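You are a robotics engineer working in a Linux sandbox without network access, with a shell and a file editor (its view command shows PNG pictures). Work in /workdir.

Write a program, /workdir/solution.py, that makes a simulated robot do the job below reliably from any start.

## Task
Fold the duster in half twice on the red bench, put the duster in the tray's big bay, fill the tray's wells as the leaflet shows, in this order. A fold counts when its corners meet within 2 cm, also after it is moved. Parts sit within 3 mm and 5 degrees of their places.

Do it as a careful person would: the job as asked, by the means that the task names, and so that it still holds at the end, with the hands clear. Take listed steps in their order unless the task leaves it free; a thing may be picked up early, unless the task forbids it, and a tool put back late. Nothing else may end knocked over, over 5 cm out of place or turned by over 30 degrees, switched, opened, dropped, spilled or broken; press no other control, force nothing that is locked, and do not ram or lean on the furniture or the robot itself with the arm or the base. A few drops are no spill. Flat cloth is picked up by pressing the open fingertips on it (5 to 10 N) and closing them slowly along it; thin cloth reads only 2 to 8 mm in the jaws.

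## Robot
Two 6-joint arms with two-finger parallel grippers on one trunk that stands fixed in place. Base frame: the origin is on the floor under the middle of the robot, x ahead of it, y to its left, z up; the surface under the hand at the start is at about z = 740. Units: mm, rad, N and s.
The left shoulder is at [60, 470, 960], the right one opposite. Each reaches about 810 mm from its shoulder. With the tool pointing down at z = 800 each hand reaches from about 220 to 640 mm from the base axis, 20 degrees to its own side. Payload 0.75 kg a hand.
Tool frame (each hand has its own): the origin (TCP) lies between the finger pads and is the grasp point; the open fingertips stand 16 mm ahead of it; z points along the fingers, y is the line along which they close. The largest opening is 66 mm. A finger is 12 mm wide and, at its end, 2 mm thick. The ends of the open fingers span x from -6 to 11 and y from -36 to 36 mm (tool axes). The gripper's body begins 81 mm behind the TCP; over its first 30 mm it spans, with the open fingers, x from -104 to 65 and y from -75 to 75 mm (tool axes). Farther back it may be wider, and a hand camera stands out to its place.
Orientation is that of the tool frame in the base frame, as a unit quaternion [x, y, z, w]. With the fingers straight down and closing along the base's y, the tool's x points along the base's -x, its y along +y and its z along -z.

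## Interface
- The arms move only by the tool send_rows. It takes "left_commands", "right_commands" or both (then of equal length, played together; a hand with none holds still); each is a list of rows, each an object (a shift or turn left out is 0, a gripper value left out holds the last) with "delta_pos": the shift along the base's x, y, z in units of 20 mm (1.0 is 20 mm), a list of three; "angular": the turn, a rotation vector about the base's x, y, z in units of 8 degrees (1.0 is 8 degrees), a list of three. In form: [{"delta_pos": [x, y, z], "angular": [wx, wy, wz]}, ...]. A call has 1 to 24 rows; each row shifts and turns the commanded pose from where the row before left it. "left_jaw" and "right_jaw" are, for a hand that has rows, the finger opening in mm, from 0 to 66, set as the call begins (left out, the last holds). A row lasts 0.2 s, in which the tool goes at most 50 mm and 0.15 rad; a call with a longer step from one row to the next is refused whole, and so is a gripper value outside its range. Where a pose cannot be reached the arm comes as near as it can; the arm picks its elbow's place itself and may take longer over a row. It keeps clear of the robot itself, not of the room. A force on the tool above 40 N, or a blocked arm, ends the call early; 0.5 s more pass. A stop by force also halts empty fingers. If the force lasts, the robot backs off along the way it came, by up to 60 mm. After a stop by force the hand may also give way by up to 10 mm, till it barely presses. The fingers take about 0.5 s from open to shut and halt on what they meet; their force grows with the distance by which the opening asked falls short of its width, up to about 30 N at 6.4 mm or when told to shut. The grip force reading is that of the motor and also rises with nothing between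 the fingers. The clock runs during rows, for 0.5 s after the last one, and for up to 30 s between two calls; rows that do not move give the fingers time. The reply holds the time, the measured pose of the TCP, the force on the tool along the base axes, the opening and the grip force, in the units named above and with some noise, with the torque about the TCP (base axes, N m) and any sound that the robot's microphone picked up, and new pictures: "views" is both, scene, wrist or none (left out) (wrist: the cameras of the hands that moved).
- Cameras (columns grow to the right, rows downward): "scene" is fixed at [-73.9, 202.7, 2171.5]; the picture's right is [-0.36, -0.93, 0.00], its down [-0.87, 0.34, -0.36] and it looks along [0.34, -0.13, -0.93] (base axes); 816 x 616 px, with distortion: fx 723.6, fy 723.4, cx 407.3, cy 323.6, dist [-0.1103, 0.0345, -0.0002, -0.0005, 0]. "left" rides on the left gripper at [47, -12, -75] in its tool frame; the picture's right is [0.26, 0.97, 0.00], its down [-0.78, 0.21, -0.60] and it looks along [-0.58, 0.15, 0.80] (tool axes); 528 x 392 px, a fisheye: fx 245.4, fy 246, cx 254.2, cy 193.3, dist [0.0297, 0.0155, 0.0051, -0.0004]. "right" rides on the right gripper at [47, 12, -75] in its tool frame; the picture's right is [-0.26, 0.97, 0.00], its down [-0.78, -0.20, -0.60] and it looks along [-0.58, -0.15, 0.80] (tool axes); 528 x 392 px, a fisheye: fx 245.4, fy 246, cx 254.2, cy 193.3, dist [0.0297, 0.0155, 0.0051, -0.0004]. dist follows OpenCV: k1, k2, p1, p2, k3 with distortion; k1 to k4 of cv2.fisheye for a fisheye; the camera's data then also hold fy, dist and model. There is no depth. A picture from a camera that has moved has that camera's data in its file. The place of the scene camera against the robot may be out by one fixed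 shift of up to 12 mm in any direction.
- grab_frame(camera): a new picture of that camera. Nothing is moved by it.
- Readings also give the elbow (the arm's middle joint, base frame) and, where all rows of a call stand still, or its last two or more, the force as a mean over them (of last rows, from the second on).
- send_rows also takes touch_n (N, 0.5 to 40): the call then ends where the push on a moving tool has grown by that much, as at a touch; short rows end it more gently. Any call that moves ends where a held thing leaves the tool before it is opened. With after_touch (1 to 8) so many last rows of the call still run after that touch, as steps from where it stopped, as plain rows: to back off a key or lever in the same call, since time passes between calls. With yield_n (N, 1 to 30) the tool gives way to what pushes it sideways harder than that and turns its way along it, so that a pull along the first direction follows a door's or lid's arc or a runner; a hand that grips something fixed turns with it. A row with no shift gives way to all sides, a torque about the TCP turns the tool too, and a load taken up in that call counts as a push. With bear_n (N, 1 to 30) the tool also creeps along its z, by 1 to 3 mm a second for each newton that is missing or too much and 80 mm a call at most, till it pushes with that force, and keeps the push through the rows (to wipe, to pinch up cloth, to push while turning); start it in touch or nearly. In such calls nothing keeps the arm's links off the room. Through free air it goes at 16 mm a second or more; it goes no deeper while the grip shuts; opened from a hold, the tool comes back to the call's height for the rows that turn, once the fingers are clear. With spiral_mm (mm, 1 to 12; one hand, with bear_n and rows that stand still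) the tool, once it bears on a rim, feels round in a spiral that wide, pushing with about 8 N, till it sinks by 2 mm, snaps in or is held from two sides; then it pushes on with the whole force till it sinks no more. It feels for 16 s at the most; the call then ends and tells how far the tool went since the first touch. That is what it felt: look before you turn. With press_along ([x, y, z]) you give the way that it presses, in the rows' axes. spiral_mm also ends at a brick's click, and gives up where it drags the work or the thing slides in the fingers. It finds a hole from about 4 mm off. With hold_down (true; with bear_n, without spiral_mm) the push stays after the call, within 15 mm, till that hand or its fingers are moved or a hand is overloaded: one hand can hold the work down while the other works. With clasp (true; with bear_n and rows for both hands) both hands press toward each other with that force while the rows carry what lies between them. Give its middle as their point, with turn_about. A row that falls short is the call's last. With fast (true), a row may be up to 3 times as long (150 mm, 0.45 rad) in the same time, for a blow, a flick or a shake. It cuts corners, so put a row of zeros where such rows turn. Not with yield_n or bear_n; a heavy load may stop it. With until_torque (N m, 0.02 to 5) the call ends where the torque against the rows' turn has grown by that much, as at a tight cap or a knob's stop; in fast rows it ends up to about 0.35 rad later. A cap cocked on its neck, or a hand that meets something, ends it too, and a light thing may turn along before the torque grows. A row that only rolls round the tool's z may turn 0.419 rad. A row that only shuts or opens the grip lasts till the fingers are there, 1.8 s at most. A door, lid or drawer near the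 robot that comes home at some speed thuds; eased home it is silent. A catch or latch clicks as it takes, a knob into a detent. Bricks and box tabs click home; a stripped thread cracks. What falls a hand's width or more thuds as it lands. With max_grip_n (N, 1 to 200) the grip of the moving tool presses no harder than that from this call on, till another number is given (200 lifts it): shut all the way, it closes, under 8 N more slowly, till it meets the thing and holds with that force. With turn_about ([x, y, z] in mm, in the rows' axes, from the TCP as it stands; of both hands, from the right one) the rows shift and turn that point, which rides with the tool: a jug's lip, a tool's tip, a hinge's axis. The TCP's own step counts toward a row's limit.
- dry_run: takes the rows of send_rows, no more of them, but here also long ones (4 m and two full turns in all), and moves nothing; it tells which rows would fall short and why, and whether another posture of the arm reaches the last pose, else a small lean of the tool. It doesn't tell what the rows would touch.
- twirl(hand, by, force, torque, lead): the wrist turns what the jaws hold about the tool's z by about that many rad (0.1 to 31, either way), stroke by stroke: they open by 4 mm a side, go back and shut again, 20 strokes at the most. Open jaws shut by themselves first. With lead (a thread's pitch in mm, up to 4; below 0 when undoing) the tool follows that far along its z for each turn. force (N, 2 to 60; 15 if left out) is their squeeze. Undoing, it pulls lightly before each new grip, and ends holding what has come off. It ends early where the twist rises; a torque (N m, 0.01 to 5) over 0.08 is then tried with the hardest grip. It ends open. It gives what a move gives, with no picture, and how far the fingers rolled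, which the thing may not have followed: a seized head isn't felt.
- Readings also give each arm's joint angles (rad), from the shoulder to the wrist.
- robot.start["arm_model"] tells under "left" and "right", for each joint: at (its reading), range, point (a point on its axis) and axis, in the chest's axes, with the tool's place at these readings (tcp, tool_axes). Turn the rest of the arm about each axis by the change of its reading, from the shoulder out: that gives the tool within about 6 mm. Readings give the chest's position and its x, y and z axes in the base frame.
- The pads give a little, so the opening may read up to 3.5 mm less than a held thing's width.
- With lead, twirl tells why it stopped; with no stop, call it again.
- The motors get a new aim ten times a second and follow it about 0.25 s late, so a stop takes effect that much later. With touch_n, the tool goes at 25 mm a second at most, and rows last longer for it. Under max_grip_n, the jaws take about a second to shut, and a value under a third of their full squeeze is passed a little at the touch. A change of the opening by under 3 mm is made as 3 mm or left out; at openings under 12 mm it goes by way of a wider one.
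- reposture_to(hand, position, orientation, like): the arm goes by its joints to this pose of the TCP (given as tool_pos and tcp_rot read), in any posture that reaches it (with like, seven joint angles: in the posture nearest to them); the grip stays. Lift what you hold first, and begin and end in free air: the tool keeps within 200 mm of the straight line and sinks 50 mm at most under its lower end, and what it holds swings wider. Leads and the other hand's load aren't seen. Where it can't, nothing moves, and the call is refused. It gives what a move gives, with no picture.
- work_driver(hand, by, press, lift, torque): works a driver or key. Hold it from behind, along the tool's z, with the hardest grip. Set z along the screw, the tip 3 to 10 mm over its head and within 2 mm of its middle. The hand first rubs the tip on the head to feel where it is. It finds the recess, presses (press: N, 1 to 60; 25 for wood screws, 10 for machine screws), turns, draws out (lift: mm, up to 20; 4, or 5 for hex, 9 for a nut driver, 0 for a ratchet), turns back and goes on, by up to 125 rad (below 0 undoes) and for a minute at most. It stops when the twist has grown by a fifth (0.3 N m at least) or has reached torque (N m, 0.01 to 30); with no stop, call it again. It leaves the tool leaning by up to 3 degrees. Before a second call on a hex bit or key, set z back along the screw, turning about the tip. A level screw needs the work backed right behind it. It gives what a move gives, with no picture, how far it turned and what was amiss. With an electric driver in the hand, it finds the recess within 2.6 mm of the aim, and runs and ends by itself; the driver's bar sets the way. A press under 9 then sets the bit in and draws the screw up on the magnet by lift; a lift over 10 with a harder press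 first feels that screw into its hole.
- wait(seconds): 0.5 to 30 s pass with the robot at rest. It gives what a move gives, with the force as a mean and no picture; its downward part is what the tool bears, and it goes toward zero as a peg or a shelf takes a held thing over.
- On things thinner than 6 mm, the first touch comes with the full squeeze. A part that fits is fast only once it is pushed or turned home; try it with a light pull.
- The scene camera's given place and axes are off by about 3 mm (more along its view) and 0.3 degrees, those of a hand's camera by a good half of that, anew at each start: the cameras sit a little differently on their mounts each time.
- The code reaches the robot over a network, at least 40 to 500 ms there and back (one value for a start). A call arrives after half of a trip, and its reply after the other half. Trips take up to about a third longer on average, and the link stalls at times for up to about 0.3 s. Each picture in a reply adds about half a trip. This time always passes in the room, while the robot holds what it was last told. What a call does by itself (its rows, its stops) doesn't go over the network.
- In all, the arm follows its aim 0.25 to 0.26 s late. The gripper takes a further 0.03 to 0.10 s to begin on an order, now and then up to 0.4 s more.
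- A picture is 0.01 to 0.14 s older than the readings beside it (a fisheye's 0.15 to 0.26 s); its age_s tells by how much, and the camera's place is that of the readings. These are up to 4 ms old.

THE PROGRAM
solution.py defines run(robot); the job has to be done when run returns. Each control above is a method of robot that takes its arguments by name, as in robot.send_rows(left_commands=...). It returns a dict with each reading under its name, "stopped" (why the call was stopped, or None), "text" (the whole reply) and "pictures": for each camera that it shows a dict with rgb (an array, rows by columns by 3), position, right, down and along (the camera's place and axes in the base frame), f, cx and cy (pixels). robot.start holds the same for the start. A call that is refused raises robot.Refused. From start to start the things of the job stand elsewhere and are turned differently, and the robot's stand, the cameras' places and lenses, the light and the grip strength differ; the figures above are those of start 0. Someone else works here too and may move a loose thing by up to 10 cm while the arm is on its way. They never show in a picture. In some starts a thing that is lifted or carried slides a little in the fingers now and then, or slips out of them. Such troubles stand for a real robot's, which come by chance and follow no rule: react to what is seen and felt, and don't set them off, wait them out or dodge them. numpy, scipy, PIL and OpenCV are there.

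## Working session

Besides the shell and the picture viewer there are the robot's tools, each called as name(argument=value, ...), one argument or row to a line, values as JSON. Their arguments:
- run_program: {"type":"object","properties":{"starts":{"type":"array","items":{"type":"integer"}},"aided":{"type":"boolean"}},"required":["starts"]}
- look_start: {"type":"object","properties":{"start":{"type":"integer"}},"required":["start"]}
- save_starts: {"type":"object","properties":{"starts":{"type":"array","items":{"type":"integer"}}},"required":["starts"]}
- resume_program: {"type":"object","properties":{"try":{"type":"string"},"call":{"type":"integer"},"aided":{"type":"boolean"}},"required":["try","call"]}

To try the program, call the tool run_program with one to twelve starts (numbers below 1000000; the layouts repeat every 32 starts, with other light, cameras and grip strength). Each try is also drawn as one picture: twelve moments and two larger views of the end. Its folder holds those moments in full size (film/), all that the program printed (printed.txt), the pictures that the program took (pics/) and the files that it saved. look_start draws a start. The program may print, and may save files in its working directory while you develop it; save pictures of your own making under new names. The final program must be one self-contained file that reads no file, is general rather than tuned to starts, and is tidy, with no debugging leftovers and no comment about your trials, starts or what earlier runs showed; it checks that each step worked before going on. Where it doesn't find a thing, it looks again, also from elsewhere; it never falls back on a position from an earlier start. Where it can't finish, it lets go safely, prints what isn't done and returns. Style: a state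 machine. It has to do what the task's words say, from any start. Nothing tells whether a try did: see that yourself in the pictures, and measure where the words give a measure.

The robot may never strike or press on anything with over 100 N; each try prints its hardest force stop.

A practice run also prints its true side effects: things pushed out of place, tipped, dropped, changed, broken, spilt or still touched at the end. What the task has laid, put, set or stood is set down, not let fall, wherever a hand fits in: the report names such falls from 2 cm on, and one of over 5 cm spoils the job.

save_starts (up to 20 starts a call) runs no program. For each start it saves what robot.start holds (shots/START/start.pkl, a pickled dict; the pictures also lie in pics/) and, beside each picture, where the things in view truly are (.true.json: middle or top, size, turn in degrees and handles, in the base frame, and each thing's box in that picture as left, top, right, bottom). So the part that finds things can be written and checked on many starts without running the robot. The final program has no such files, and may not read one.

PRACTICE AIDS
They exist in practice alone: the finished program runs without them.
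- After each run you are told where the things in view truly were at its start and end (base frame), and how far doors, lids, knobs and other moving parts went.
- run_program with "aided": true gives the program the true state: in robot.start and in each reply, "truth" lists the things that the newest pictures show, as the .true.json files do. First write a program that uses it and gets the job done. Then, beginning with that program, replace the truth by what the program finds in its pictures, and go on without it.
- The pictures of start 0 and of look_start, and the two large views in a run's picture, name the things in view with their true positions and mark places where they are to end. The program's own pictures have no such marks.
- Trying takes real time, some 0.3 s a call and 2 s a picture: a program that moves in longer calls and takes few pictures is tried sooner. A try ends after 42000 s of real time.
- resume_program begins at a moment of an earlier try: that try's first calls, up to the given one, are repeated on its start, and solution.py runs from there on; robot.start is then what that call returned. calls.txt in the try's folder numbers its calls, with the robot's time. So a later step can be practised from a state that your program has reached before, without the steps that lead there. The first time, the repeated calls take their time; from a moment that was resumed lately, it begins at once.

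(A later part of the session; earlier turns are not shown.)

```bash
cd /workdir/dev; cat src/40_cloth.py src/43_pinch.py
```

```text
# ---------------------------------------------------------------- seeing the duster

DUSTER = 314.0
CLOTH_Z = BENCH_Z + 2
CLOTH_GRID = Grid((170, 860), (-560, 400), 1.5)


def largest_patch(mask):
    count, labels, stats, _ = cv2.connectedComponentsWithStats(mask.astype(np.uint8))
    return labels == 1 + np.argmax(stats[1:, cv2.CC_STAT_AREA]) if count > 1 else mask > 0


def cloth_pixels(view, site):
    """Where a picture shows the duster, and where the bare bench.

    Its sheen is as pale as the tray's wood, so pale pixels count only off the tray.
    """
    rgb = cv2.GaussianBlur(balanced(view), (0, 0), 0.8)
    red, yellow = hues(rgb)
    tint = (red > 0.02) & (red < 0.32) & (rgb[..., 0] > 32)
    sure = cv2.morphologyEx(np.uint8(tint & (yellow > 0.58)), cv2.MORPH_OPEN, disc(1))
    pale = np.uint8(tint & (yellow > 0.26) & (rgb[..., 0] > 90))
    blot_out(pale, view, to_world(site.tray, box_corners(
        *((-side / 2 - 4, side / 2 + 4) for side in TRAY_SIZE), (BENCH_Z, TRAY_RIM_Z + 3))))
    cloth = (cv2.dilate(sure, disc(1)) > 0) & (yellow > 0.45) | (cv2.erode(pale, disc(1)) > 0)
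    return np.uint8(cloth), np.uint8(is_bench(rgb) & ~cloth)


@dataclass
class Corner:
    point: np.ndarray
    angle: float
    sides: np.ndarray       # the two directions in which the outline leaves it
    index: int

    @property
    def inward(self):
        return unit(self.sides.sum(0))


class Outline:
    """The duster's outline on the bench, carved out of several views."""

    def __init__(self, views, site, z=CLOTH_Z):
        points = CLOTH_GRID.points(z)
        seen, cloth, bench = np.zeros((3,) + points.shape[:2])
        for view in views:
            layers = np.dstack([view.clear, *cloth_pixels(view, site)]) * view.clear[..., None]
            layers = view.sample(layers.astype(np.float32), points) > 0.5
            seen, cloth, bench = seen + layers[..., 0], cloth + layers[..., 1], bench + layers[..., 2]
        self.bare = (bench > 0).astype(np.uint8)
        mask = ((2 * cloth >= np.maximum(seen, 1)) & (bench == 0)
                & (outside_by(to_local(site.tray, points), *WELL_BAY) > 0)).astype(np.uint8)
        self.mask = ndimage.binary_fill_holes(
            largest_patch(cv2.morphologyEx(mask, cv2.MORPH_CLOSE, disc(2)))).astype(np.uint8)
        self.area = self.mask.sum() * CLOTH_GRID.step ** 2
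        if self.area < 1000:
            raise Trouble("the duster is not in view")
        cells = cv2.findContours(self.mask, cv2.RETR_EXTERNAL, cv2.CHAIN_APPROX_NONE)[0][0][:, 0]
        loop = ndimage.gaussian_filter1d(CLOTH_GRID.place(cells), 1.0, axis=0, mode="wrap")
        run = np.r_[0, np.cumsum(norm(np.diff(loop, axis=0)))]
        marks = np.arange(run[-1])
        self.points = np.c_[np.interp(marks, run, loop[:, 0]), np.interp(marks, run, loop[:, 1]),
                            np.full(len(marks), z)]
        self.middle = points[self.mask > 0].mean(0)

    def covers(self, points):
        return sample(self.mask, CLOTH_GRID.cell(np.atleast_2d(points)), cv2.INTER_NEAREST) > 0

    def stretch(self, start, end):
        return self.points[np.arange(start, end) % len(self.points)]

    def corners(self, widest=135 * DEG):
        """The convex corners, with their sides fitted as straight lines."""
        ahead, behind = (unit(np.roll(self.points, k, 0) - self.points) for k in (-18, 18))
        angles = np.arccos(np.clip((ahead * behind).sum(1), -1, 1))
        angles[~self.covers(self.points + unit(ahead + behind) * 6)] = np.pi
        found = []
        for i in np.flatnonzero((angles == ndimage.minimum_filter1d(angles, 31, mode="wrap"))
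                                & (angles < widest)):
            runs = self.stretch(i + 5, i + 32), self.stretch(i - 31, i - 4)[::-1]
            sides = unit([run[14:].mean(0) - run[:13].mean(0) for run in runs])
            angle = np.arccos(np.clip(sides[0] @ sides[1], -1, 1))
            found.append(Corner(self.points[i] - unit(sides.sum(0)) * 2.5, angle, sides, i))
        return found

    def is_free(self, corner):
        """Whether the bare bench shows round a corner, so that no shadow of the robot cuts it."""
        around = corner.point + 10 * np.array([-corner.inward, *-corner.sides])
        return self.shows_bench(around).sum() >= 2

    def corner_near(self, point, inward, within):
        """The free corner that faces this way and lies nearest to a point, or None."""
        corners = [corner for corner in self.corners() if self.is_free(corner)
                   and corner.inward @ inward > 0.6 and norm((corner.point - point)[:2]) < within]
        return min(corners, key=lambda corner: norm(corner.point - point), default=None)

    def sides(self, length, slack):
        """Pairs of square corners with a straight edge of about this length between them, each
        as (fault, left, right) for someone who looks across that edge onto the duster."""
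        found = []
        for left, right in itertools.permutations(self.corners(), 2):
            way = unit(left.point - right.point)
            across = np.cross(way, UP)
            edge = np.linspace(left.point, right.point, 12)[1:-1]
            skews = [np.arccos(np.clip(corner.inward @ unit(across + way * sign), -1, 1))
                     for corner, sign in ((left, -1), (right, 1))]
            fault = max(abs(norm(left.point - right.point) - length) / slack, max(skews) / (28 * DEG),
                        *(abs(corner.angle - 85 * DEG) / (30 * DEG) for corner in (left, right)))
            if (fault < 1 and self.covers(edge + across * 30).all()
                    and self.covers(edge - across * 25).sum() < 2):
                found.append((fault, left, right))
        return sorted(found, key=lambda side: side[0])

    def crossing(self, point, inward, within):
        """Where a line through a point enters the outline from the bare bench, or None."""
        line = point + np.arange(-within, within, 0.5)[:, None] * inward
        inside = sample(self.mask.astype(np.float32), CLOTH_GRID.cell(line)) > 0.5
        entries = line[1:][inside[1:] & ~inside[:-1]]
        return next((entry for entry in entries if self.shows_bench(entry - inward * 6)[0]), None)

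    def shows_bench(self, points):
        return sample(self.bare, CLOTH_GRID.cell(np.atleast_2d(points)), cv2.INTER_NEAREST) > 0

    def box(self):
        """The short and the long side of the smallest rectangle round it."""
        return sorted(cv2.minAreaRect(np.float32(self.points[:, :2]))[1])

    def meeting(self, point, ways):
        """Where the two sides that leave a point these ways would meet if their corner were
        not turned over."""
        normals, levels = [], []
        for way in ways:
            marks = point + np.arange(25, 80, 3)[:, None] * unit(way)
            run = self.points[norm(self.points - marks[:, None]).argmin(1), :2]
            dx, dy, x, y = cv2.fitLine(np.float32(run), cv2.DIST_HUBER, 0, 0.01, 0.01)[:, 0]
            normals.append((dy, -dx))
            levels.append(dy * x - dx * y)
        return at_height(np.linalg.lstsq(normals, levels, rcond=None)[0], point[2])

    def frame(self):
        """The meetings of its four sides: near left, near right, far right and far left."""
        box = np.c_[cv2.boxPoints(cv2.minAreaRect(np.float32(self.points[:, :2]))), [self.middle[2]] * 4]
        box = box[np.argsort([heading(corner - box.mean(0)) for corner in box])]
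        box = np.roll(box, -np.argmin(unit(np.roll(box, -1, 0) - box)[:, 1]), 0)
        return np.array([self.meeting(box[i], box[[i - 1, i - 3]] - box[i]) for i in range(4)])


def is_spread(outline):
    """Whether it lies open, with a side toward the robot."""
    frame = outline.frame()
    sides = np.roll(frame, -1, 0) - frame
    return (outline.area > 0.82 * DUSTER ** 2 and abs(norm(sides[0]) - DUSTER) < 14
            and abs(unit(sides[0])[0]) < 0.4 and abs(unit(sides[[1, 3]]) @ unit(sides[0])).max() < 0.15)


def is_folded(outline, times):
    """Whether its outline is that of a duster folded in half so many times."""
    excess = outline.box() - DUSTER / np.array([2, times])
    return outline.area > 0.88 * DUSTER ** 2 / 2 ** times and -12 < excess.min() and excess.max() < 28


def see_duster(rig, site, target=None, z=CLOTH_Z):
    """Look at the duster with both hands, then from above with the arms out of the way."""
    target = np.array([site.front + 190, site.lane, z]) if target is None else target
    travel(rig, {arm: arm.gazing((min(target[0], 430), site.lane + arm.side * 210, 1080), target,
                                 below=14 * DEG) for arm in rig.arms},
           jaws=dict.fromkeys(rig.arms, OPEN))
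    views = [rig.look(arm) for arm in rig.arms]
    travel(rig, {arm: arm.rest for arm in rig.arms})
    outline = Outline(views + [rig.overview()], site, z)
    dbg("see", outline.area / DUSTER ** 2, np.array(outline.box()), [(*k.point[:2].astype(int).tolist(), round(k.angle / DEG)) for k in outline.corners()])
    dbg("   frame", outline.frame()[:, :2].round().tolist())
    keep("outline", outline)
    return outline


@dataclass
class CloseLook:
    """A near corner of the laid out duster, as the hand over it sees it."""
    view: View
    point: np.ndarray       # where its sides meet
    ways: np.ndarray        # their directions: away from the robot, and toward the other corner
    blunt: float            # how far the cloth stays from that point


def see_near_corners(rig, site, outline):
    frame = outline.frame()
    guesses = {rig.left: (frame[0], unit(frame[[3, 1]] - frame[0])),
               rig.right: (frame[1], unit(frame[[2, 0]] - frame[1]))}
    poses = {arm: arm.eased(point + ways.sum(0) * 18 + UP * 75, heading(ways.sum(0)), tip=TIP)
             for arm, (point, ways) in guesses.items()}
    if not all(poses.values()) or min(room(pose, OPEN, site.blocks()) for pose in poses.values()) < 5:
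        raise Trouble("the hands can't get over the duster's corners")
    travel(rig, poses, jaws=dict.fromkeys(poses, OPEN))
    looks = {}
    for arm, (point, ways) in guesses.items():
        view = rig.look(arm)
        close = Outline([view], site)
        meeting = close.meeting(point, ways)
        if norm(meeting - point) > 25:
            raise Trouble("the duster is not where it was")
        looks[arm] = CloseLook(view, meeting, ways, norm(close.points - meeting).min())
        dbg("   near corner", arm.name, meeting, meeting - point, looks[arm].blunt)
        keep("close", arm.name, meeting, ways, looks[arm].blunt)
    return looks
# ---------------------------------------------------------------- holding the duster

CORNER_GAP = 44.0       # openings that gather a corner, an edge and the twice folded duster
EDGE_GAP = 34.0
PACKET_GAP = 50.0
SCOOP_GAP = 42.0        # the opening that scoops up an edge, and how much of it is over the cloth
SCOOP_BITE = 32.0
CORNER_DEPTH = 0.45     # how far inside a corner the fingertips meet, as a share of the opening
EMPTY_GAP = 0.6         # shut jaws read less with nothing between them
PRESS_N = 8.5           # as read, with the joints' friction
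HANDS_APART = 18.0


def tip_of(arm):
    return arm.p + arm.axes[:, 2] * TIP


def press(rig, poses):
    """Press fingertips on the bench in these poses (arm -> pose), keeping the jaws level."""
    def aim(arm, force):
        q = arm.as_read(*poses[arm])[2]
        p, axes = arm.offset(*poses[arm], q, -arm.give(q, HAND_LENGTH + TIP) * force)
        return p, turn(along(yaw_of(axes)) * rolls[arm]) @ axes

    forces, rolls = dict.fromkeys(poses, 7.0), dict.fromkeys(poses, 0.0)
    for _ in range(5):
        rig.move({arm: [aim(arm, force)] for arm, force in forces.items()}, speed=50, free=False, rest=2)
        dbg("   press", [(a.name[0], round(a.force[2]), round(a.axes[2, 1] / DEG, 1), round(tip_of(a)[2], 1)) for a in forces])
        askew = {arm: arm.axes[2, 1] - poses[arm][1][2, 1] for arm in forces}
        forces = {arm: force + 3 * (arm.force[2] < PRESS_N) for arm, force in forces.items()
                  if arm.force[2] < PRESS_N or abs(askew[arm]) > 0.45 * DEG}
        for arm in forces:
            rolls[arm] -= 0.8 * askew[arm]
        if not forces:
            return


def pinch_poses(arm, site, point, ridge, gap, price=lambda yaw, pitch: 0.0):
    """(cost, pose) of the poses whose open fingertips both touch the bench at a point, the best
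    first: upright, and shutting across the heading ridge."""
    found, point = [], at_height(point, BENCH_Z + 1)
    point[2] += site.floor(point) - BENCH_Z
    for yaw, pitch in itertools.product(ridge + np.arange(0, 360, 12) * DEG,
                                        np.arange(-28, 50, 7) * DEG):
        cost = 2 * wrap(yaw - ridge, np.pi) ** 2 + 0.5 * abs(pitch) + price(yaw, pitch)
        pose = pitched(point, yaw, pitch, TIP)
        if cost < 6 and room(pose, gap, site.blocks()) > 5 and arm.reaches(*pose):
            found.append((cost + 8 * max(0, 0.12 - arm.slack(*pose)), pose))
    return sorted(found, key=lambda choice: choice[0])


def check_holding(arms):
    for arm in arms:
        if arm.gap < EMPTY_GAP:
            raise Trouble(f"the {arm.name} hand does not hold the duster")


def hover(rig, site, poses):
    """Bring open hands over their poses; gives the duster's outline as each of them sees it."""
    travel(rig, {arm: aloft(arm, shifted(pose, UP * 12 - pose[1][:, 2] * 38), 0)
                 for arm, pose in poses.items()}, jaws=dict.fromkeys(poses, OPEN))
    outlines = {arm: Outline([rig.look(arm)], site, site.floor(p) + CLOTH_Z - BENCH_Z)
                for arm, (p, _) in poses.items()}
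    for arm, (p, axes) in poses.items():
        if not outlines[arm].covers(p + axes[:, 2] * TIP + BALL * 14).any():
            raise Trouble("the duster is not where it was")
    return outlines


def pinch(rig, poses, gap, rise=20.0):
    """Press the fingertips on the cloth, shut them along it and raise it a little."""
    rig.move({arm: [shifted(pose, UP * 18)] for arm, pose in poses.items()},
             jaws=dict.fromkeys(poses, gap))
    press(rig, poses)
    dbg("   pressed", [(a.name[0], round(yaw_of(a.axes) / DEG), round(norm(tilt_of(a.axes)) / DEG), a.p - p[0], a.force.round(), rig.look(a) and "") for a, p in poses.items()])
    rig.grip(dict.fromkeys(poses, 0), rows=6, max_grip_n=40)
    rig.move({arm: [shifted(pose, UP * rise)] for arm, pose in poses.items()}, speed=60)
    dbg("   pinched", [arm.gap for arm in poses], [tip_of(arm) for arm in poses])


def corner_poses(arm, site, corner, gap, backward=1.5):
    """The pinch_poses at a corner, with a price on those whose camera faces off the duster."""
    return pinch_poses(arm, site, corner.point + corner.inward * gap * CORNER_DEPTH,
                       heading(corner.inward), gap,
                       lambda yaw, pitch: backward * (along(yaw) @ corner.inward < 0.2))


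def pinch_corner(rig, site, arm, corner, gap, backward=1.5):
    """Pinch a corner, keeping off the other hand. Gives the hand's heading less that of the
    corner's diagonal."""
    other = rig.other(arm)
    pose = next((pose for _, pose in corner_poses(arm, site, corner, gap, backward)
                 if all(apart({arm: shifted(pose, UP * rise), other: other.aim}, OPEN) > HANDS_APART
                        for rise in (0, 50, 100))), None)
    if pose is None:
        raise Trouble(f"the {arm.name} hand can't get at the duster's corner")
    seen = hover(rig, site, {arm: pose})[arm].corner_near(corner.point, corner.inward, 30) or corner
    dbg("   close look", arm.name, seen.point - corner.point, round(seen.angle / DEG))
    pinch(rig, {arm: shifted(pose, at_height(seen.point - corner.point, 0))}, gap)
    check_holding([arm])
    return wrap(yaw_of(pose[1]) - heading(seen.inward))


@dataclass
class Edge:
    """A place on the duster's outline."""
    point: np.ndarray
    inward: np.ndarray

    def poses(self, arm, site, inset, price):
        return pinch_poses(arm, site, self.point + self.inward * inset, heading(self.inward),
                           EDGE_GAP, price)


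def facing(direction, weight, best_pitch=0.0):
    """A price on the poses whose camera faces otherwise."""
    return lambda yaw, pitch: weight * abs(wrap(yaw - heading(direction))) + abs(pitch - best_pitch)


def best_pair(choices):
    """The cost and the poses of the best two choices (arm -> pinch_poses) that leave each other room."""
    pairs = itertools.product(*(own[:12] for own in choices.values()))
    for pair in sorted(pairs, key=lambda pair: sum(cost ** 2 for cost, _ in pair)):
        poses = {arm: pose for arm, (_, pose) in zip(choices, pair)}
        if apart(poses, OPEN) > 10:
            return sum(cost for cost, _ in pair), poses
    return np.inf, None


def plan_edges(site, edges, inset, weight):
    """The best_pair for pinching two edges (arm -> Edge) that face each other."""
    return best_pair({arm: edge.poses(arm, site, inset, facing(edge.inward, weight))
                      for arm, edge in edges.items()})


def find_edges(rig, site, edges, poses):
    """The poses, shifted as far as a close look shows their edges to be off."""
    if not poses:
        raise Trouble("the hands can't get at the duster's edges")
    found = {}
    for arm, outline in hover(rig, site, poses).items():
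        seen = outline.crossing(edges[arm].point, edges[arm].inward, 25)
        if seen is None:
            raise Trouble("the duster's edge is not where it should be")
        dbg("   edge", arm.name, seen - edges[arm].point)
        found[arm] = shifted(poses[arm], seen - edges[arm].point)
    return found


def release(rig, arms):
    rig.grip(dict.fromkeys(arms, 22), rows=4)
    rig.move({arm: [aloft(arm, shifted(arm.aim, UP * 25 - arm.aim[1][:, 2] * 35), 0)] for arm in arms},
             speed=80, rest=2)


class Hold:
    """Both hands holding the duster along a line.

    The span is that line's length, and the yaws are the hands' headings when it runs along y.
    """

    def __init__(self, rig, site, span=None, yaws=None):
        self.rig, self.site = rig, site
        self.span = span or norm(self.line()) + 3
        self.yaws = yaws or {arm: yaw_of(arm.axes) - self.swing() for arm in rig.arms}
        self.last = {arm: arm.aim for arm in rig.arms}

    def line(self):
        return tip_of(self.rig.left) - tip_of(self.rig.right)

    def middle(self):
        return tip_of(self.rig.right) + self.line() / 2

    def swing(self):
        return wrap(heading(self.line()) - np.pi / 2)

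    def at(self, x, y, height, swing=0.0, slack=0.0):
        """The next poses, with the line's middle this high over the bench."""
        half = along(swing + np.pi / 2) * (self.span - slack) / 2
        self.last = pair_poses({arm: np.array([x, y, BENCH_Z + height]) + half * arm.side for arm in self.yaws},
                               {arm: yaw + swing for arm, yaw in self.yaws.items()},
                               self.last, self.site.blocks() if height < 80 else self.site.fixtures())
        return self.last

    def go(self, *steps, speed=100.0, rest=1):
        done = self.rig.move({arm: [step[arm] for step in steps] for arm in self.rig.arms},
                             speed, rest=rest)
        dbg("   go", [(a.gap, tip_of(a).round(), round(yaw_of(a.axes)/DEG), round(norm(tilt_of(a.axes))/DEG)) for a in self.rig.arms])
        check_holding(self.rig.arms)
        if not done:
            raise Trouble(f"the duster could not be moved: {self.rig.halt}")

    def lift(self, length, x, y):
        """Raise the line till this length hangs from it, turning it to run along y."""
        start, swing = self.middle() - UP * BENCH_Z, self.swing()
        end = np.array([x, y, length + 30])
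        slack = max(self.span - norm(self.line()), 0)
        stages = [(0.35, 0.35, 0), (0.8, 0.75, 0)] + [
            (1, 1, turned) for turned in np.linspace(0, 1, 2 + int(abs(swing) / 0.35))[1:]]
        self.go(*(self.at(*(start + (end - start) * [share, share, rise]), swing * (1 - turned),
                          slack * (1 - turned)) for share, rise, turned in stages), speed=120)

    def draw_on(self, length, y, *route):
        """Let this length hang in front of the bench, then draw it on over the edge, which
        smooths it, by a route of (x, height)."""
        before = self.site.front - 24
        self.go(self.at(before, y, length + 30), rest=3)
        self.go(*(self.at(x, y, height) for x, height in ((before, 75 + length / 2), *route)), speed=80)


def put_down_duster(rig, site):
    """Lay the duster on the bench, however the hands have it."""
    holding = [arm for arm in rig.arms if EMPTY_GAP <= arm.gap < 12]
    for arm in rig.arms:
        if arm not in holding and norm(arm.p - arm.rest[0]) > 30:
            rig.grip({arm: arm.gap + 14})
            rig.move({arm: [aloft(arm, shifted(arm.aim, -arm.aim[1][:, 2] * 20))]}, speed=90)
            travel(rig, {arm: arm.rest}, jaws={arm: OPEN})
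    if not holding:
        return
    if max(tip_of(arm)[2] for arm in holding) > BENCH_Z + 60:
        x, spread = max(site.front, 270), 110 * (len(holding) - 1)
        rig.move({arm: [arm.eased(np.array([x + ahead, site.lane / 2 + arm.side * spread, BENCH_Z + height]),
                                  -arm.side * np.pi / 4, tip=TIP)
                        for ahead, height in ((70, 380), (100, 200), (250, 25))] for arm in holding},
                 speed=110)
    rig.grip(dict.fromkeys(holding, 30), rows=4)
    travel(rig, {arm: arm.rest for arm in holding})
```

```bash
cd /workdir/dev; cat src/45_fold.py src/60_job.py
```

```text
# ---------------------------------------------------------------- spreading the duster

def lay_flat(hold):
    front, length = hold.site.front, DUSTER - 24
    hold.lift(DUSTER, max(front + 60, 360), hold.site.lane)
    hold.draw_on(length + 15, hold.site.lane, (front + 90, 150), (front + length - 30, 90),
                 (front + length + 30, 12))
    release(hold.rig, hold.rig.arms)


def take_side(rig, site, outline, attempt):
    """Pinch one ply at both ends of a straight side; None if the duster has none within reach."""
    plans = []
    for fault, left, right in outline.sides(DUSTER - 9, 25)[:4]:
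        across = np.cross(unit(left.point - right.point), UP)
        if outline.area < 0.62 * DUSTER ** 2 and across[0] < 0:
            continue
        left, right = sorted((left.point, right.point), key=lambda point: -point[1])
        edges = {arm: Edge(point + across * 30, unit(right - left) * arm.side)
                 for arm, point in zip(rig.arms, (left, right))}
        cost, poses = plan_edges(site, edges, 20, 0.5)
        plans.append((cost + fault - 2 * abs(across[0]) - across[0] * (-1) ** attempt, edges, poses))
    cost, edges, poses = min(plans, key=lambda plan: plan[0], default=(np.inf, None, None))
    if not poses:
        return None
    dbg("take side", len(plans), cost, [edge.point for edge in edges.values()])
    poses = find_edges(rig, site, edges, poses)
    pinch(rig, poses, EDGE_GAP)
    check_holding(poses)
    hold = Hold(rig, site)
    hold.span -= sum(EDGE_GAP / 2 * abs(arm.axes[:, 1] @ edge.inward) for arm, edge in edges.items())
    return hold


def edge_spots(outline):
    """Places just inside the outline, a hand's width from a corner: (fault, point, inward)."""
    spots = []
    for corner, sign in itertools.product(outline.corners(), (1, -1)):
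        run = outline.stretch(corner.index + sign * 75 - 15, corner.index + sign * 75 + 15)
        point, way = run.mean(0), unit(run[-1] - run[0])
        inward = np.cross(UP, way) * (1 if outline.covers(point + np.cross(UP, way) * 8)[0] else -1)
        bend = abs(unit(point - corner.point) @ inward) + (75 - norm(point - corner.point)) / 30
        spots.append((bend + abs(corner.angle - 85 * DEG), point + inward * 12, inward))
    return spots


def pinch_nearest_corner(rig, site, arm, middle):
    """Have a hand pinch the corner of the duster that lies nearest to the robot."""
    travel(rig, {arm: arm.gazing(middle + [-10, arm.side * 150, 210], middle, below=5 * DEG)},
           jaws={arm: OPEN})
    outline = Outline([rig.look(arm), rig.overview()], site)
    keep("outline", outline)
    corner = min(filter(outline.is_free, outline.corners(150 * DEG)),
                 key=lambda corner: corner.point[0], default=None)
    if corner is None:
        raise Trouble("the duster trails no corner")
    dbg("nearest corner", corner.point, corner.angle / DEG)
    return pinch_corner(rig, site, arm, corner, CORNER_GAP)


def pinch_heap(rig, site, outline, attempt):
    """Pinch a heaped duster beside one of its corners; a tight bundle, whose sides are creases,
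    at the corner that it has trailed. Gives the arm that did it."""
    spots = sorted(edge_spots(outline), key=lambda spot: spot[0] + (spot[1][1] - site.lane) / 400)
    spots = spots[attempt % 3:] + spots + [(0, outline.middle, along(0))]
    if outline.box()[1] < 0.8 * DUSTER and attempt % 4:
        spots = [(0, corner.point + corner.inward * 18, corner.inward)
                 for corner in sorted(outline.corners(), key=lambda corner: corner.point @ [3, -1, 0])] + spots
    for _, point, inward in spots:
        for arm in sorted(rig.arms, key=lambda arm: arm.side * (site.lane + 40 - point[1])):
            for _, pose in pinch_poses(arm, site, point, heading(inward), 40):
                dbg("first grip", arm.name, point)
                hover(rig, site, {arm: pose})
                pinch(rig, {arm: pose}, 40)
                check_holding([arm])
                return arm
    raise Trouble("the duster lies out of reach")


def shake_out(rig, site, outline, attempt):
    """Take a heaped duster by two neighbouring corners.

    Hung from a point beside one corner, it trails the opposite corner. Stretched between these
    two it falls in a lopsided fold that bares a third corner, next to the second.
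    """
    front, y = site.front, site.lane
    first = pinch_heap(rig, site, outline, attempt)
    second, yaw, start = rig.other(first), yaw_of(first.axes), (outline.middle + tip_of(first)) / 2
    lane = first.side * 30 + y * 0.7
    route = [first.eased(np.array([x, y, BENCH_Z + height]), yaw, most=80 * DEG, tip=TIP) for x, y, height in (
        (min(start[0], 480), start[1], 240), (front + 60, lane, 420), (front - 50, lane, 420),
        (front - 25, lane, 230), (front + 120, lane, 170),
        (max(front, 270) + 315, lane + first.side * 40, 140))]
    if not all(route) or not rig.move({first: route}, speed=110):
        raise Trouble("the duster could not be lifted")
    check_holding([first])
    twists = {second: pinch_nearest_corner(rig, site, second, np.array([front + 130, lane, CLOTH_Z]))}
    hold = Hold(rig, site, min(norm(tip_of(first) - tip_of(second)) + 25, 350),
                {first: yaw, second: -second.side * np.pi / 2})
    hold.lift(245, max(front + 60, 360), y + 15)
    hold.draw_on(245, y + 15, (front + 90, 80), (max(front + 50, 330) + 203, 50))
    release(rig, [first])
    twists[first] = pinch_nearest_corner(rig, site, first, np.array([front + 110, y, CLOTH_Z]))
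    yaws = {arm: twists[arm] - arm.side * np.pi / 4 for arm in rig.arms}
    gathered = sum(CORNER_GAP * (CORNER_DEPTH / np.sqrt(2) + abs(np.cos(yaw)) / 2) for yaw in yaws.values())
    dbg("spans", DUSTER - 10 - gathered, norm(hold.line()))
    return Hold(rig, site, min(DUSTER - 10 - gathered, norm(hold.line()) + 15), yaws)


# ---------------------------------------------------------------- folding the duster

def fold_once(rig, site, corners):
    """Lift the spread duster by the middles of two edges, so that it hangs double, and lay it down.

    Each half is trailed over the bench in turn, which takes the curl out of its corners.
    """
    inward = unit(corners[rig.right].point - corners[rig.left].point)
    edges = {arm: Edge(corner.point + corner.ways[0] * DUSTER / 2, inward * arm.side)
             for arm, corner in corners.items()}
    pinch(rig, find_edges(rig, site, edges, plan_edges(site, edges, 16, 10)[1]), EDGE_GAP)
    check_holding(rig.arms)
    hold, front, length = Hold(rig, site), site.front, DUSTER / 2 - 8
    hold.lift(length, front + 190, site.lane)
    keep("truth", "hangs")
    hold.go(*(hold.at(front + ahead, site.lane, height) for ahead, height in ((160, 130), (90, 85), (-5, 55))),
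            speed=80)
    keep("truth", "trailed")
    x, y = site.strip
    hold.go(hold.at(front - 24, site.lane, length + 30))
    hold.draw_on(length, y, (front + 5, 110), (front + 70, 60), (x + length - 25, 30), (x + length - 4, 7))
    keep("truth", "laid")
    release(rig, rig.arms)


def scoop(rig, site, arm, edge):
    """Take all plies at an edge: one finger pins them while the other pushes them up against it."""
    ahead = np.cross(edge.inward, UP)
    choices = pinch_poses(arm, site, edge.point + edge.inward * (SCOOP_BITE - SCOOP_GAP / 2),
                          heading(ahead), SCOOP_GAP, facing(ahead, 3, 21 * DEG))
    p, axes = find_edges(rig, site, {arm: edge}, choices and {arm: choices[0][1]})[arm]
    pose = p + UP, turn(leaning(heading(edge.inward), 2.5 * DEG)) @ axes
    rig.move({arm: [shifted(pose, UP * 18)]}, jaws={arm: SCOOP_GAP})
    press(rig, {arm: pose})
    dbg("   scoop", arm.p - pose[0], arm.force, round(yaw_of(axes) / DEG), round(norm(tilt_of(axes)) / DEG), rig.look(arm) and "")
    for gap, lead in zip(np.linspace(SCOOP_GAP, 0, 4)[1:], (4, 0, 0)):
        rig.move({arm: [shifted(arm.aim, edge.inward * (SCOOP_GAP / 6 + lead))]}, jaws={arm: gap},
                 free=False, max_grip_n=40)
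    rig.grip({arm: 0}, rows=4)


def fold_again(rig, site, corners):
    """Fold the once folded duster: the left hand carries its right end over to its left end and
    wipes it flat, while the right hand watches that no ply stays behind."""
    arm, watcher = rig.arms
    way = unit(corners[arm].point - corners[watcher].point)
    ahead = np.cross(way, UP)
    edge = Edge(corners[watcher].point + ahead * 65, way)
    start, end = edge.point + way * SCOOP_BITE, corners[arm].point + ahead * 65 - way * (SCOOP_BITE + 4)
    arc = [arm.eased(start + (end - start) * share + UP * (9 + 96 * np.sin(share * np.pi) ** 0.8), heading(ahead),
                     leaning(heading(ahead), 18 * DEG) + leaning(heading(way), 10 * DEG * share), tip=TIP)
           for share in np.linspace(0, 1, 11)]
    lookout = watcher.gazing(edge.point - way * 210 + UP * 160, edge.point)
    if not all(arc) or not lookout:
        raise Trouble("the folded duster lies out of reach")
    travel(rig, {watcher: lookout})
    scoop(rig, site, arm, edge)
    rig.move({arm: arc[1:6]}, speed=70, rest=2)
    whole = Outline([rig.look(watcher)], site).shows_bench(
        corners[watcher].point + (way + ahead) * 30 + BALL * 14).mean() > 0.7
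    dbg("   carried", arm.gap, whole)
    keep("truth", "carried")
    rig.move({arm: arc[6:] if whole else arc[4::-1]}, speed=70)
    dbg("   down", tip_of(arm) - end, rig.look(arm) and "")
    check_holding([arm])
    rig.grip({arm: 18}, rows=4)
    wipe = way * (42 if whole else -20)
    rig.move({arm: [shifted(arm.aim, wipe), aloft(arm, shifted(arm.aim, wipe + UP * 50), 0)]}, speed=50)
    dbg("   wiped", rig.look(arm) and "")
    if not whole:
        raise Trouble("a ply of the duster stayed behind")


def draw_near(rig, site, corner):
    """Have the left hand draw the folded duster by its closed corner into the right hand's reach."""
    arm = rig.left
    pinch_corner(rig, site, arm, corner, PACKET_GAP, backward=0)
    rig.move({arm: [arm.eased(at_height(tip_of(arm) + [10, -110, 0], BENCH_Z + 14), yaw_of(arm.axes), tip=TIP)]},
             speed=60)
    release(rig, [arm])


def stow(rig, site, corner):
    """Draw the folded duster over the tray's rim into the big bay, by its closed corner."""
    arm, way = rig.right, along(site.tray[2] - np.pi / 4)
    yaw = heading(-way) + pinch_corner(rig, site, arm, corner, PACKET_GAP, backward=0)
    end = site.on_tray(*BIG_BAY[:2], TRAY_FLOOR_Z) + way * 94
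    route = [arm.eased(end - way * back + UP * height, yaw, tip=TIP)
             for back, height in ((280, 55), (200, 62), (120, 62), (50, 45), (0, 14))
             if back < max((end - tip_of(arm)) @ way, 60)]
    if not all(route) or not rig.move({arm: route}, speed=60):
        raise Trouble("the duster could not be drawn into the tray")
    check_holding([arm])
    release(rig, [arm])
# ---------------------------------------------------------------- keeping track

def follow_tray(rig, site):
    """Look whether the tray has been moved, and if so measure its new place."""
    place = find_tray([rig.overview()])
    if place is not None:
        place[2] = site.tray[2] + wrap(place[2] - site.tray[2], np.pi)
    dbg("tray check", place is not None and (place - site.tray) * [1, 1, 57.3])
    if place is None or norm(place[:2] - site.tray[:2]) < 9 and abs(place[2] - site.tray[2]) < 3 * DEG:
        return
    site.tray = place
    for spot in ((-110, 200, 930), (-190, 40, 920)):
        pose = rig.right.gazing(site.on_tray(*spot), site.on_tray(-100, 0))
        if pose:
            travel(rig, {rig.right: pose}, jaws={rig.right: OPEN})
            site.tray, _ = tray_in_view(site, rig.look(rig.right), reaches=(16, 10, 6, 4, 2))
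    site.parts.update({name: seated(site, name) for name in site.filled})


def look_round(rig, site, turned):
    """Views of the whole bench; turned asks for other viewpoints than the usual ones."""
    views = []
    for x, y, yaw in ((360, 200, -25), (480, 300, 0), (330, 470, 10)):
        poses = {arm: arm.eased(np.array([x + 40 * turned, arm.side * y, 980.0 - 40 * turned]),
                                arm.side * (yaw - 50 * turned) * DEG) for arm in rig.arms}
        travel(rig, poses, jaws=dict.fromkeys(poses, OPEN))
        views += [rig.look(arm) for arm in rig.arms]
    travel(rig, {arm: arm.rest for arm in rig.arms})
    return views + [rig.overview()]


def bench_spots(site, ys):
    return Grid((site.front + 55, 760), ys, 20).points(BENCH_Z).reshape(-1, 3)


def in_the_way(site, outline, point, margin=0.0):
    """Whether a part that stands here could be swept by the duster or the hands that hold it."""
    x, y = point[:2] - margin
    return (x < site.front + 400 and y < site.lane + 260
            or x < site.front + 250 and y < site.strip[1] + DUSTER / 2 + 80
            or norm((outline.points - point)[:, :2]).min() < 80 + margin)


def side_spots(site, outline, part):
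    """Places to the left of the duster's way for a part; those that are packed last go farthest."""
    wish = part.foot[0], 340 if part.shape.round else 470
    return sorted((spot for spot in bench_spots(site, (100, site.bench[1] + 605))
                   if not in_the_way(site, outline, spot, 15) and 250 < norm(spot[:2] - LEFT_SHOULDER) < 660),
                  key=lambda spot: norm(spot[:2] - wish))


def middle_spots(rig, site):
    """Places where the right hand can take a part upright, the best for both hands first."""
    return sorted((spot for spot in bench_spots(site, (-240, 60)) if rig.right.slack(spot + UP * 55, DOWN) > 0.08),
                  key=lambda spot: norm(spot[:2] - [370, -20]))


def free_hands(rig, site):
    """Set down whatever the hands hold, and draw them back."""
    for arm in rig.arms:
        if arm.held and arm.gap > 10:
            try:
                stand_part(rig, site, arm, arm.held,
                           sorted(bench_spots(site, (-200, 500)), key=lambda spot: norm(spot - arm.p)))
            except Trouble:
                if arm.held:
                    rig.move({arm: [(at_height(arm.p, BENCH_Z + 25), arm.axes)]}, speed=25, touch_n=12)
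                    let_go(rig, arm, arm.held.carried(arm.aim), 14)
        arm.held = None
    put_down_duster(rig, site)


# ---------------------------------------------------------------- the state machine

class Job:
    """Each state is a method that does one step, checks it and names the next state."""

    # state: how often it may be tried (for each part), and the state that follows a Trouble
    STATES = {
        "survey": (2, "survey"),
        "find_parts": (10, "find_parts"),
        "read_duster": (60, "read_duster"),
        "clear_lane": (5, "find_parts"),
        "shake_out": (18, "read_duster"),
        "spread": (18, "read_duster"),
        "fold_once": (18, "read_duster"),
        "check_strip": (18, "read_duster"),
        "fold_again": (12, "check_strip"),
        "check_packet": (12, "read_duster"),
        "stow": (6, "check_bay"),
        "check_bay": (8, "read_duster"),
        "next_part": (30, "next_part"),
        "hand_over": (8, "find_parts"),
        "seat": (6, "find_parts"),
        "check_wells": (4, "check_wells"),
    }

    def __init__(self, robot):
        self.rig = Rig(robot)
        self.site = None
        self.views = []
        self.outline = None
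        self.name = None        # the part in hand
        self.stowed = False
        self.tries = collections.Counter()

    def tried(self, state):
        return self.tries[state, self.name]

    def closed_corner(self):
        """The corner of the twice folded duster in which its creases meet."""
        return max(self.outline.corners(), key=lambda corner: corner.point @ [1, -1, 0])

    def survey(self):
        self.site, self.views = survey(self.rig)
        return "find_parts"

    def find_parts(self):
        site = self.site
        follow_tray(self.rig, site)
        wanted = [name for name in WELLS if name not in site.filled]
        for turned in (False, True):
            views, self.views = self.views or look_round(self.rig, site, turned), []
            for name in wanted:
                last = site.parts.pop(name, None)
                part = find_part(name, views, site, near=last and last.middle)
                if part:
                    site.parts[name] = part
            wanted = [name for name in wanted if name not in site.parts]
            if not wanted:
                break
        self.name = None
        return "next_part" if self.stowed else "read_duster"

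    def read_duster(self):
        self.outline = see_duster(self.rig, self.site)
        return self.duster_step()

    def duster_step(self):
        site = self.site
        self.name = next((part.name for part in sorted(site.parts.values(), key=lambda p: (p.shape.round, -p.foot[1]))
                          if in_the_way(site, self.outline, part.middle)
                          and plan_grasp(self.rig.left, site, part, to_seat=False)), None)
        if self.name:
            return "clear_lane"
        return "fold_once" if is_spread(self.outline) else "spread"

    def clear_lane(self):
        rig, site = self.rig, self.site
        stand_part(rig, site, rig.left, take_part(rig, site, rig.left, self.name, to_seat=False),
                   side_spots(site, self.outline, site.parts[self.name]))
        state = self.duster_step()
        return state if state == "clear_lane" else "read_duster"

    def spread(self):
        hold = take_side(self.rig, self.site, self.outline, self.tried("spread"))
        if hold is None:
            return "shake_out"
        lay_flat(hold)
        return "read_duster"

    def shake_out(self):
        lay_flat(shake_out(self.rig, self.site, self.outline, self.tried("shake_out") - 1))
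        return "read_duster"

    def fold_once(self):
        corners = see_near_corners(self.rig, self.site, self.outline)
        if max(corner.blunt for corner in corners.values()) > 11:
            return "spread"
        fold_once(self.rig, self.site, corners)
        return "check_strip"

    def check_strip(self):
        self.outline = see_duster(self.rig, self.site)
        return "fold_again" if is_folded(self.outline, 1) else self.duster_step()

    def fold_again(self):
        corners = see_near_corners(self.rig, self.site, self.outline)
        fold_again(self.rig, self.site, corners)
        return "check_packet"

    def check_packet(self):
        self.outline = see_duster(self.rig, self.site)
        return "stow" if is_folded(self.outline, 2) else self.duster_step()

    def stow(self):
        rig, site = self.rig, self.site
        follow_tray(rig, site)
        if all(cost > 2 for cost, _ in corner_poses(rig.right, site, self.closed_corner(), PACKET_GAP, 0)):
            draw_near(rig, site, self.closed_corner())
            return "check_packet"
        stow(rig, site, self.closed_corner())
        return "check_bay"

    def check_bay(self):
        site = self.site
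        self.outline = see_duster(self.rig, site, site.on_tray(*BIG_BAY[:2]), TRAY_FLOOR_Z + 6)
        beyond = outside_by(to_local(site.tray, self.outline.points), *BIG_BAY).max()
        dbg("bay", beyond)
        if max(self.outline.box()) > DUSTER / 2 + 45:
            return "read_duster"
        self.stowed = beyond < 8
        return "next_part" if self.stowed else "stow"

    def next_part(self):
        site = self.site
        self.name = next((name for name in WELLS if name not in site.filled), None)
        if self.name is None:
            return "check_wells"
        if self.name not in site.parts:
            return "find_parts"
        part = site.parts[self.name]
        ready = part.lean < 10 * DEG and plan_grasp(self.rig.right, site, part, to_seat=True)
        return "seat" if ready else "hand_over"

    def hand_over(self):
        """Stand the part where the right hand, which alone reaches the wells, can take it upright."""
        rig, site = self.rig, self.site
        part = site.parts[self.name]
        arms = sorted(rig.arms, key=lambda arm: -arm.side * part.middle[1])
        arm = next((arm for arm in arms if plan_grasp(arm, site, part, to_seat=False)), arms[0])
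        travel(rig, {rig.other(arm): rig.other(arm).rest})
        stand_part(rig, site, arm, take_part(rig, site, arm, self.name, to_seat=False), middle_spots(rig, site))
        return "next_part"

    def seat(self):
        rig, site = self.rig, self.site
        travel(rig, {rig.left: rig.left.rest})
        follow_tray(rig, site)
        seat_part(rig, site, rig.right, take_part(rig, site, rig.right, self.name, to_seat=True))
        if not sits_in_well(site, self.name, [rig.look(rig.right)]):
            raise Trouble(f"the {self.name} does not sit in its well")
        site.filled.append(self.name)
        return "next_part"

    def check_wells(self):
        rig, site, views = self.rig, self.site, []
        follow_tray(rig, site)
        for spot in ((-170, 150, 900), (-170, -110, 900)):
            pose = rig.right.gazing(site.on_tray(*spot), site.on_tray(-110, 0), below=8 * DEG)
            if pose:
                travel(rig, {rig.right: pose}, jaws={rig.right: OPEN})
                views.append(rig.look(rig.right))
        site.filled = [name for name in WELLS if sits_in_well(site, name, views)]
        return "done" if len(site.filled) == len(WELLS) else "find_parts"

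    def undone(self):
        filled = self.site.filled if self.site else []
        return (([] if self.stowed else ["the duster is not folded and in the big bay"])
                + [f"the {name} is not in its well" for name in WELLS if name not in filled])

    def make_safe(self):
        try:
            if self.site:
                free_hands(self.rig, self.site)
        except (Trouble, self.rig.robot.Refused) as trouble:
            print(f"freeing the hands: {trouble}")

    def work(self):
        state = "survey"
        while state != "done":
            limit, fallback = self.STATES[state]
            self.tries[state, self.name] += 1
            if self.tried(state) > limit:
                break
            keep("state", state, self.name)
            try:
                state = getattr(self, state)()
            except (Trouble, self.rig.robot.Refused) as trouble:
                print(f"{state}: {trouble}")
                self.make_safe()
                state = fallback
        self.make_safe()
        print("Not done: " + "; ".join(self.undone()) if self.undone() else "The kit is packed.")


def run(robot):
    Job(robot).work()
```

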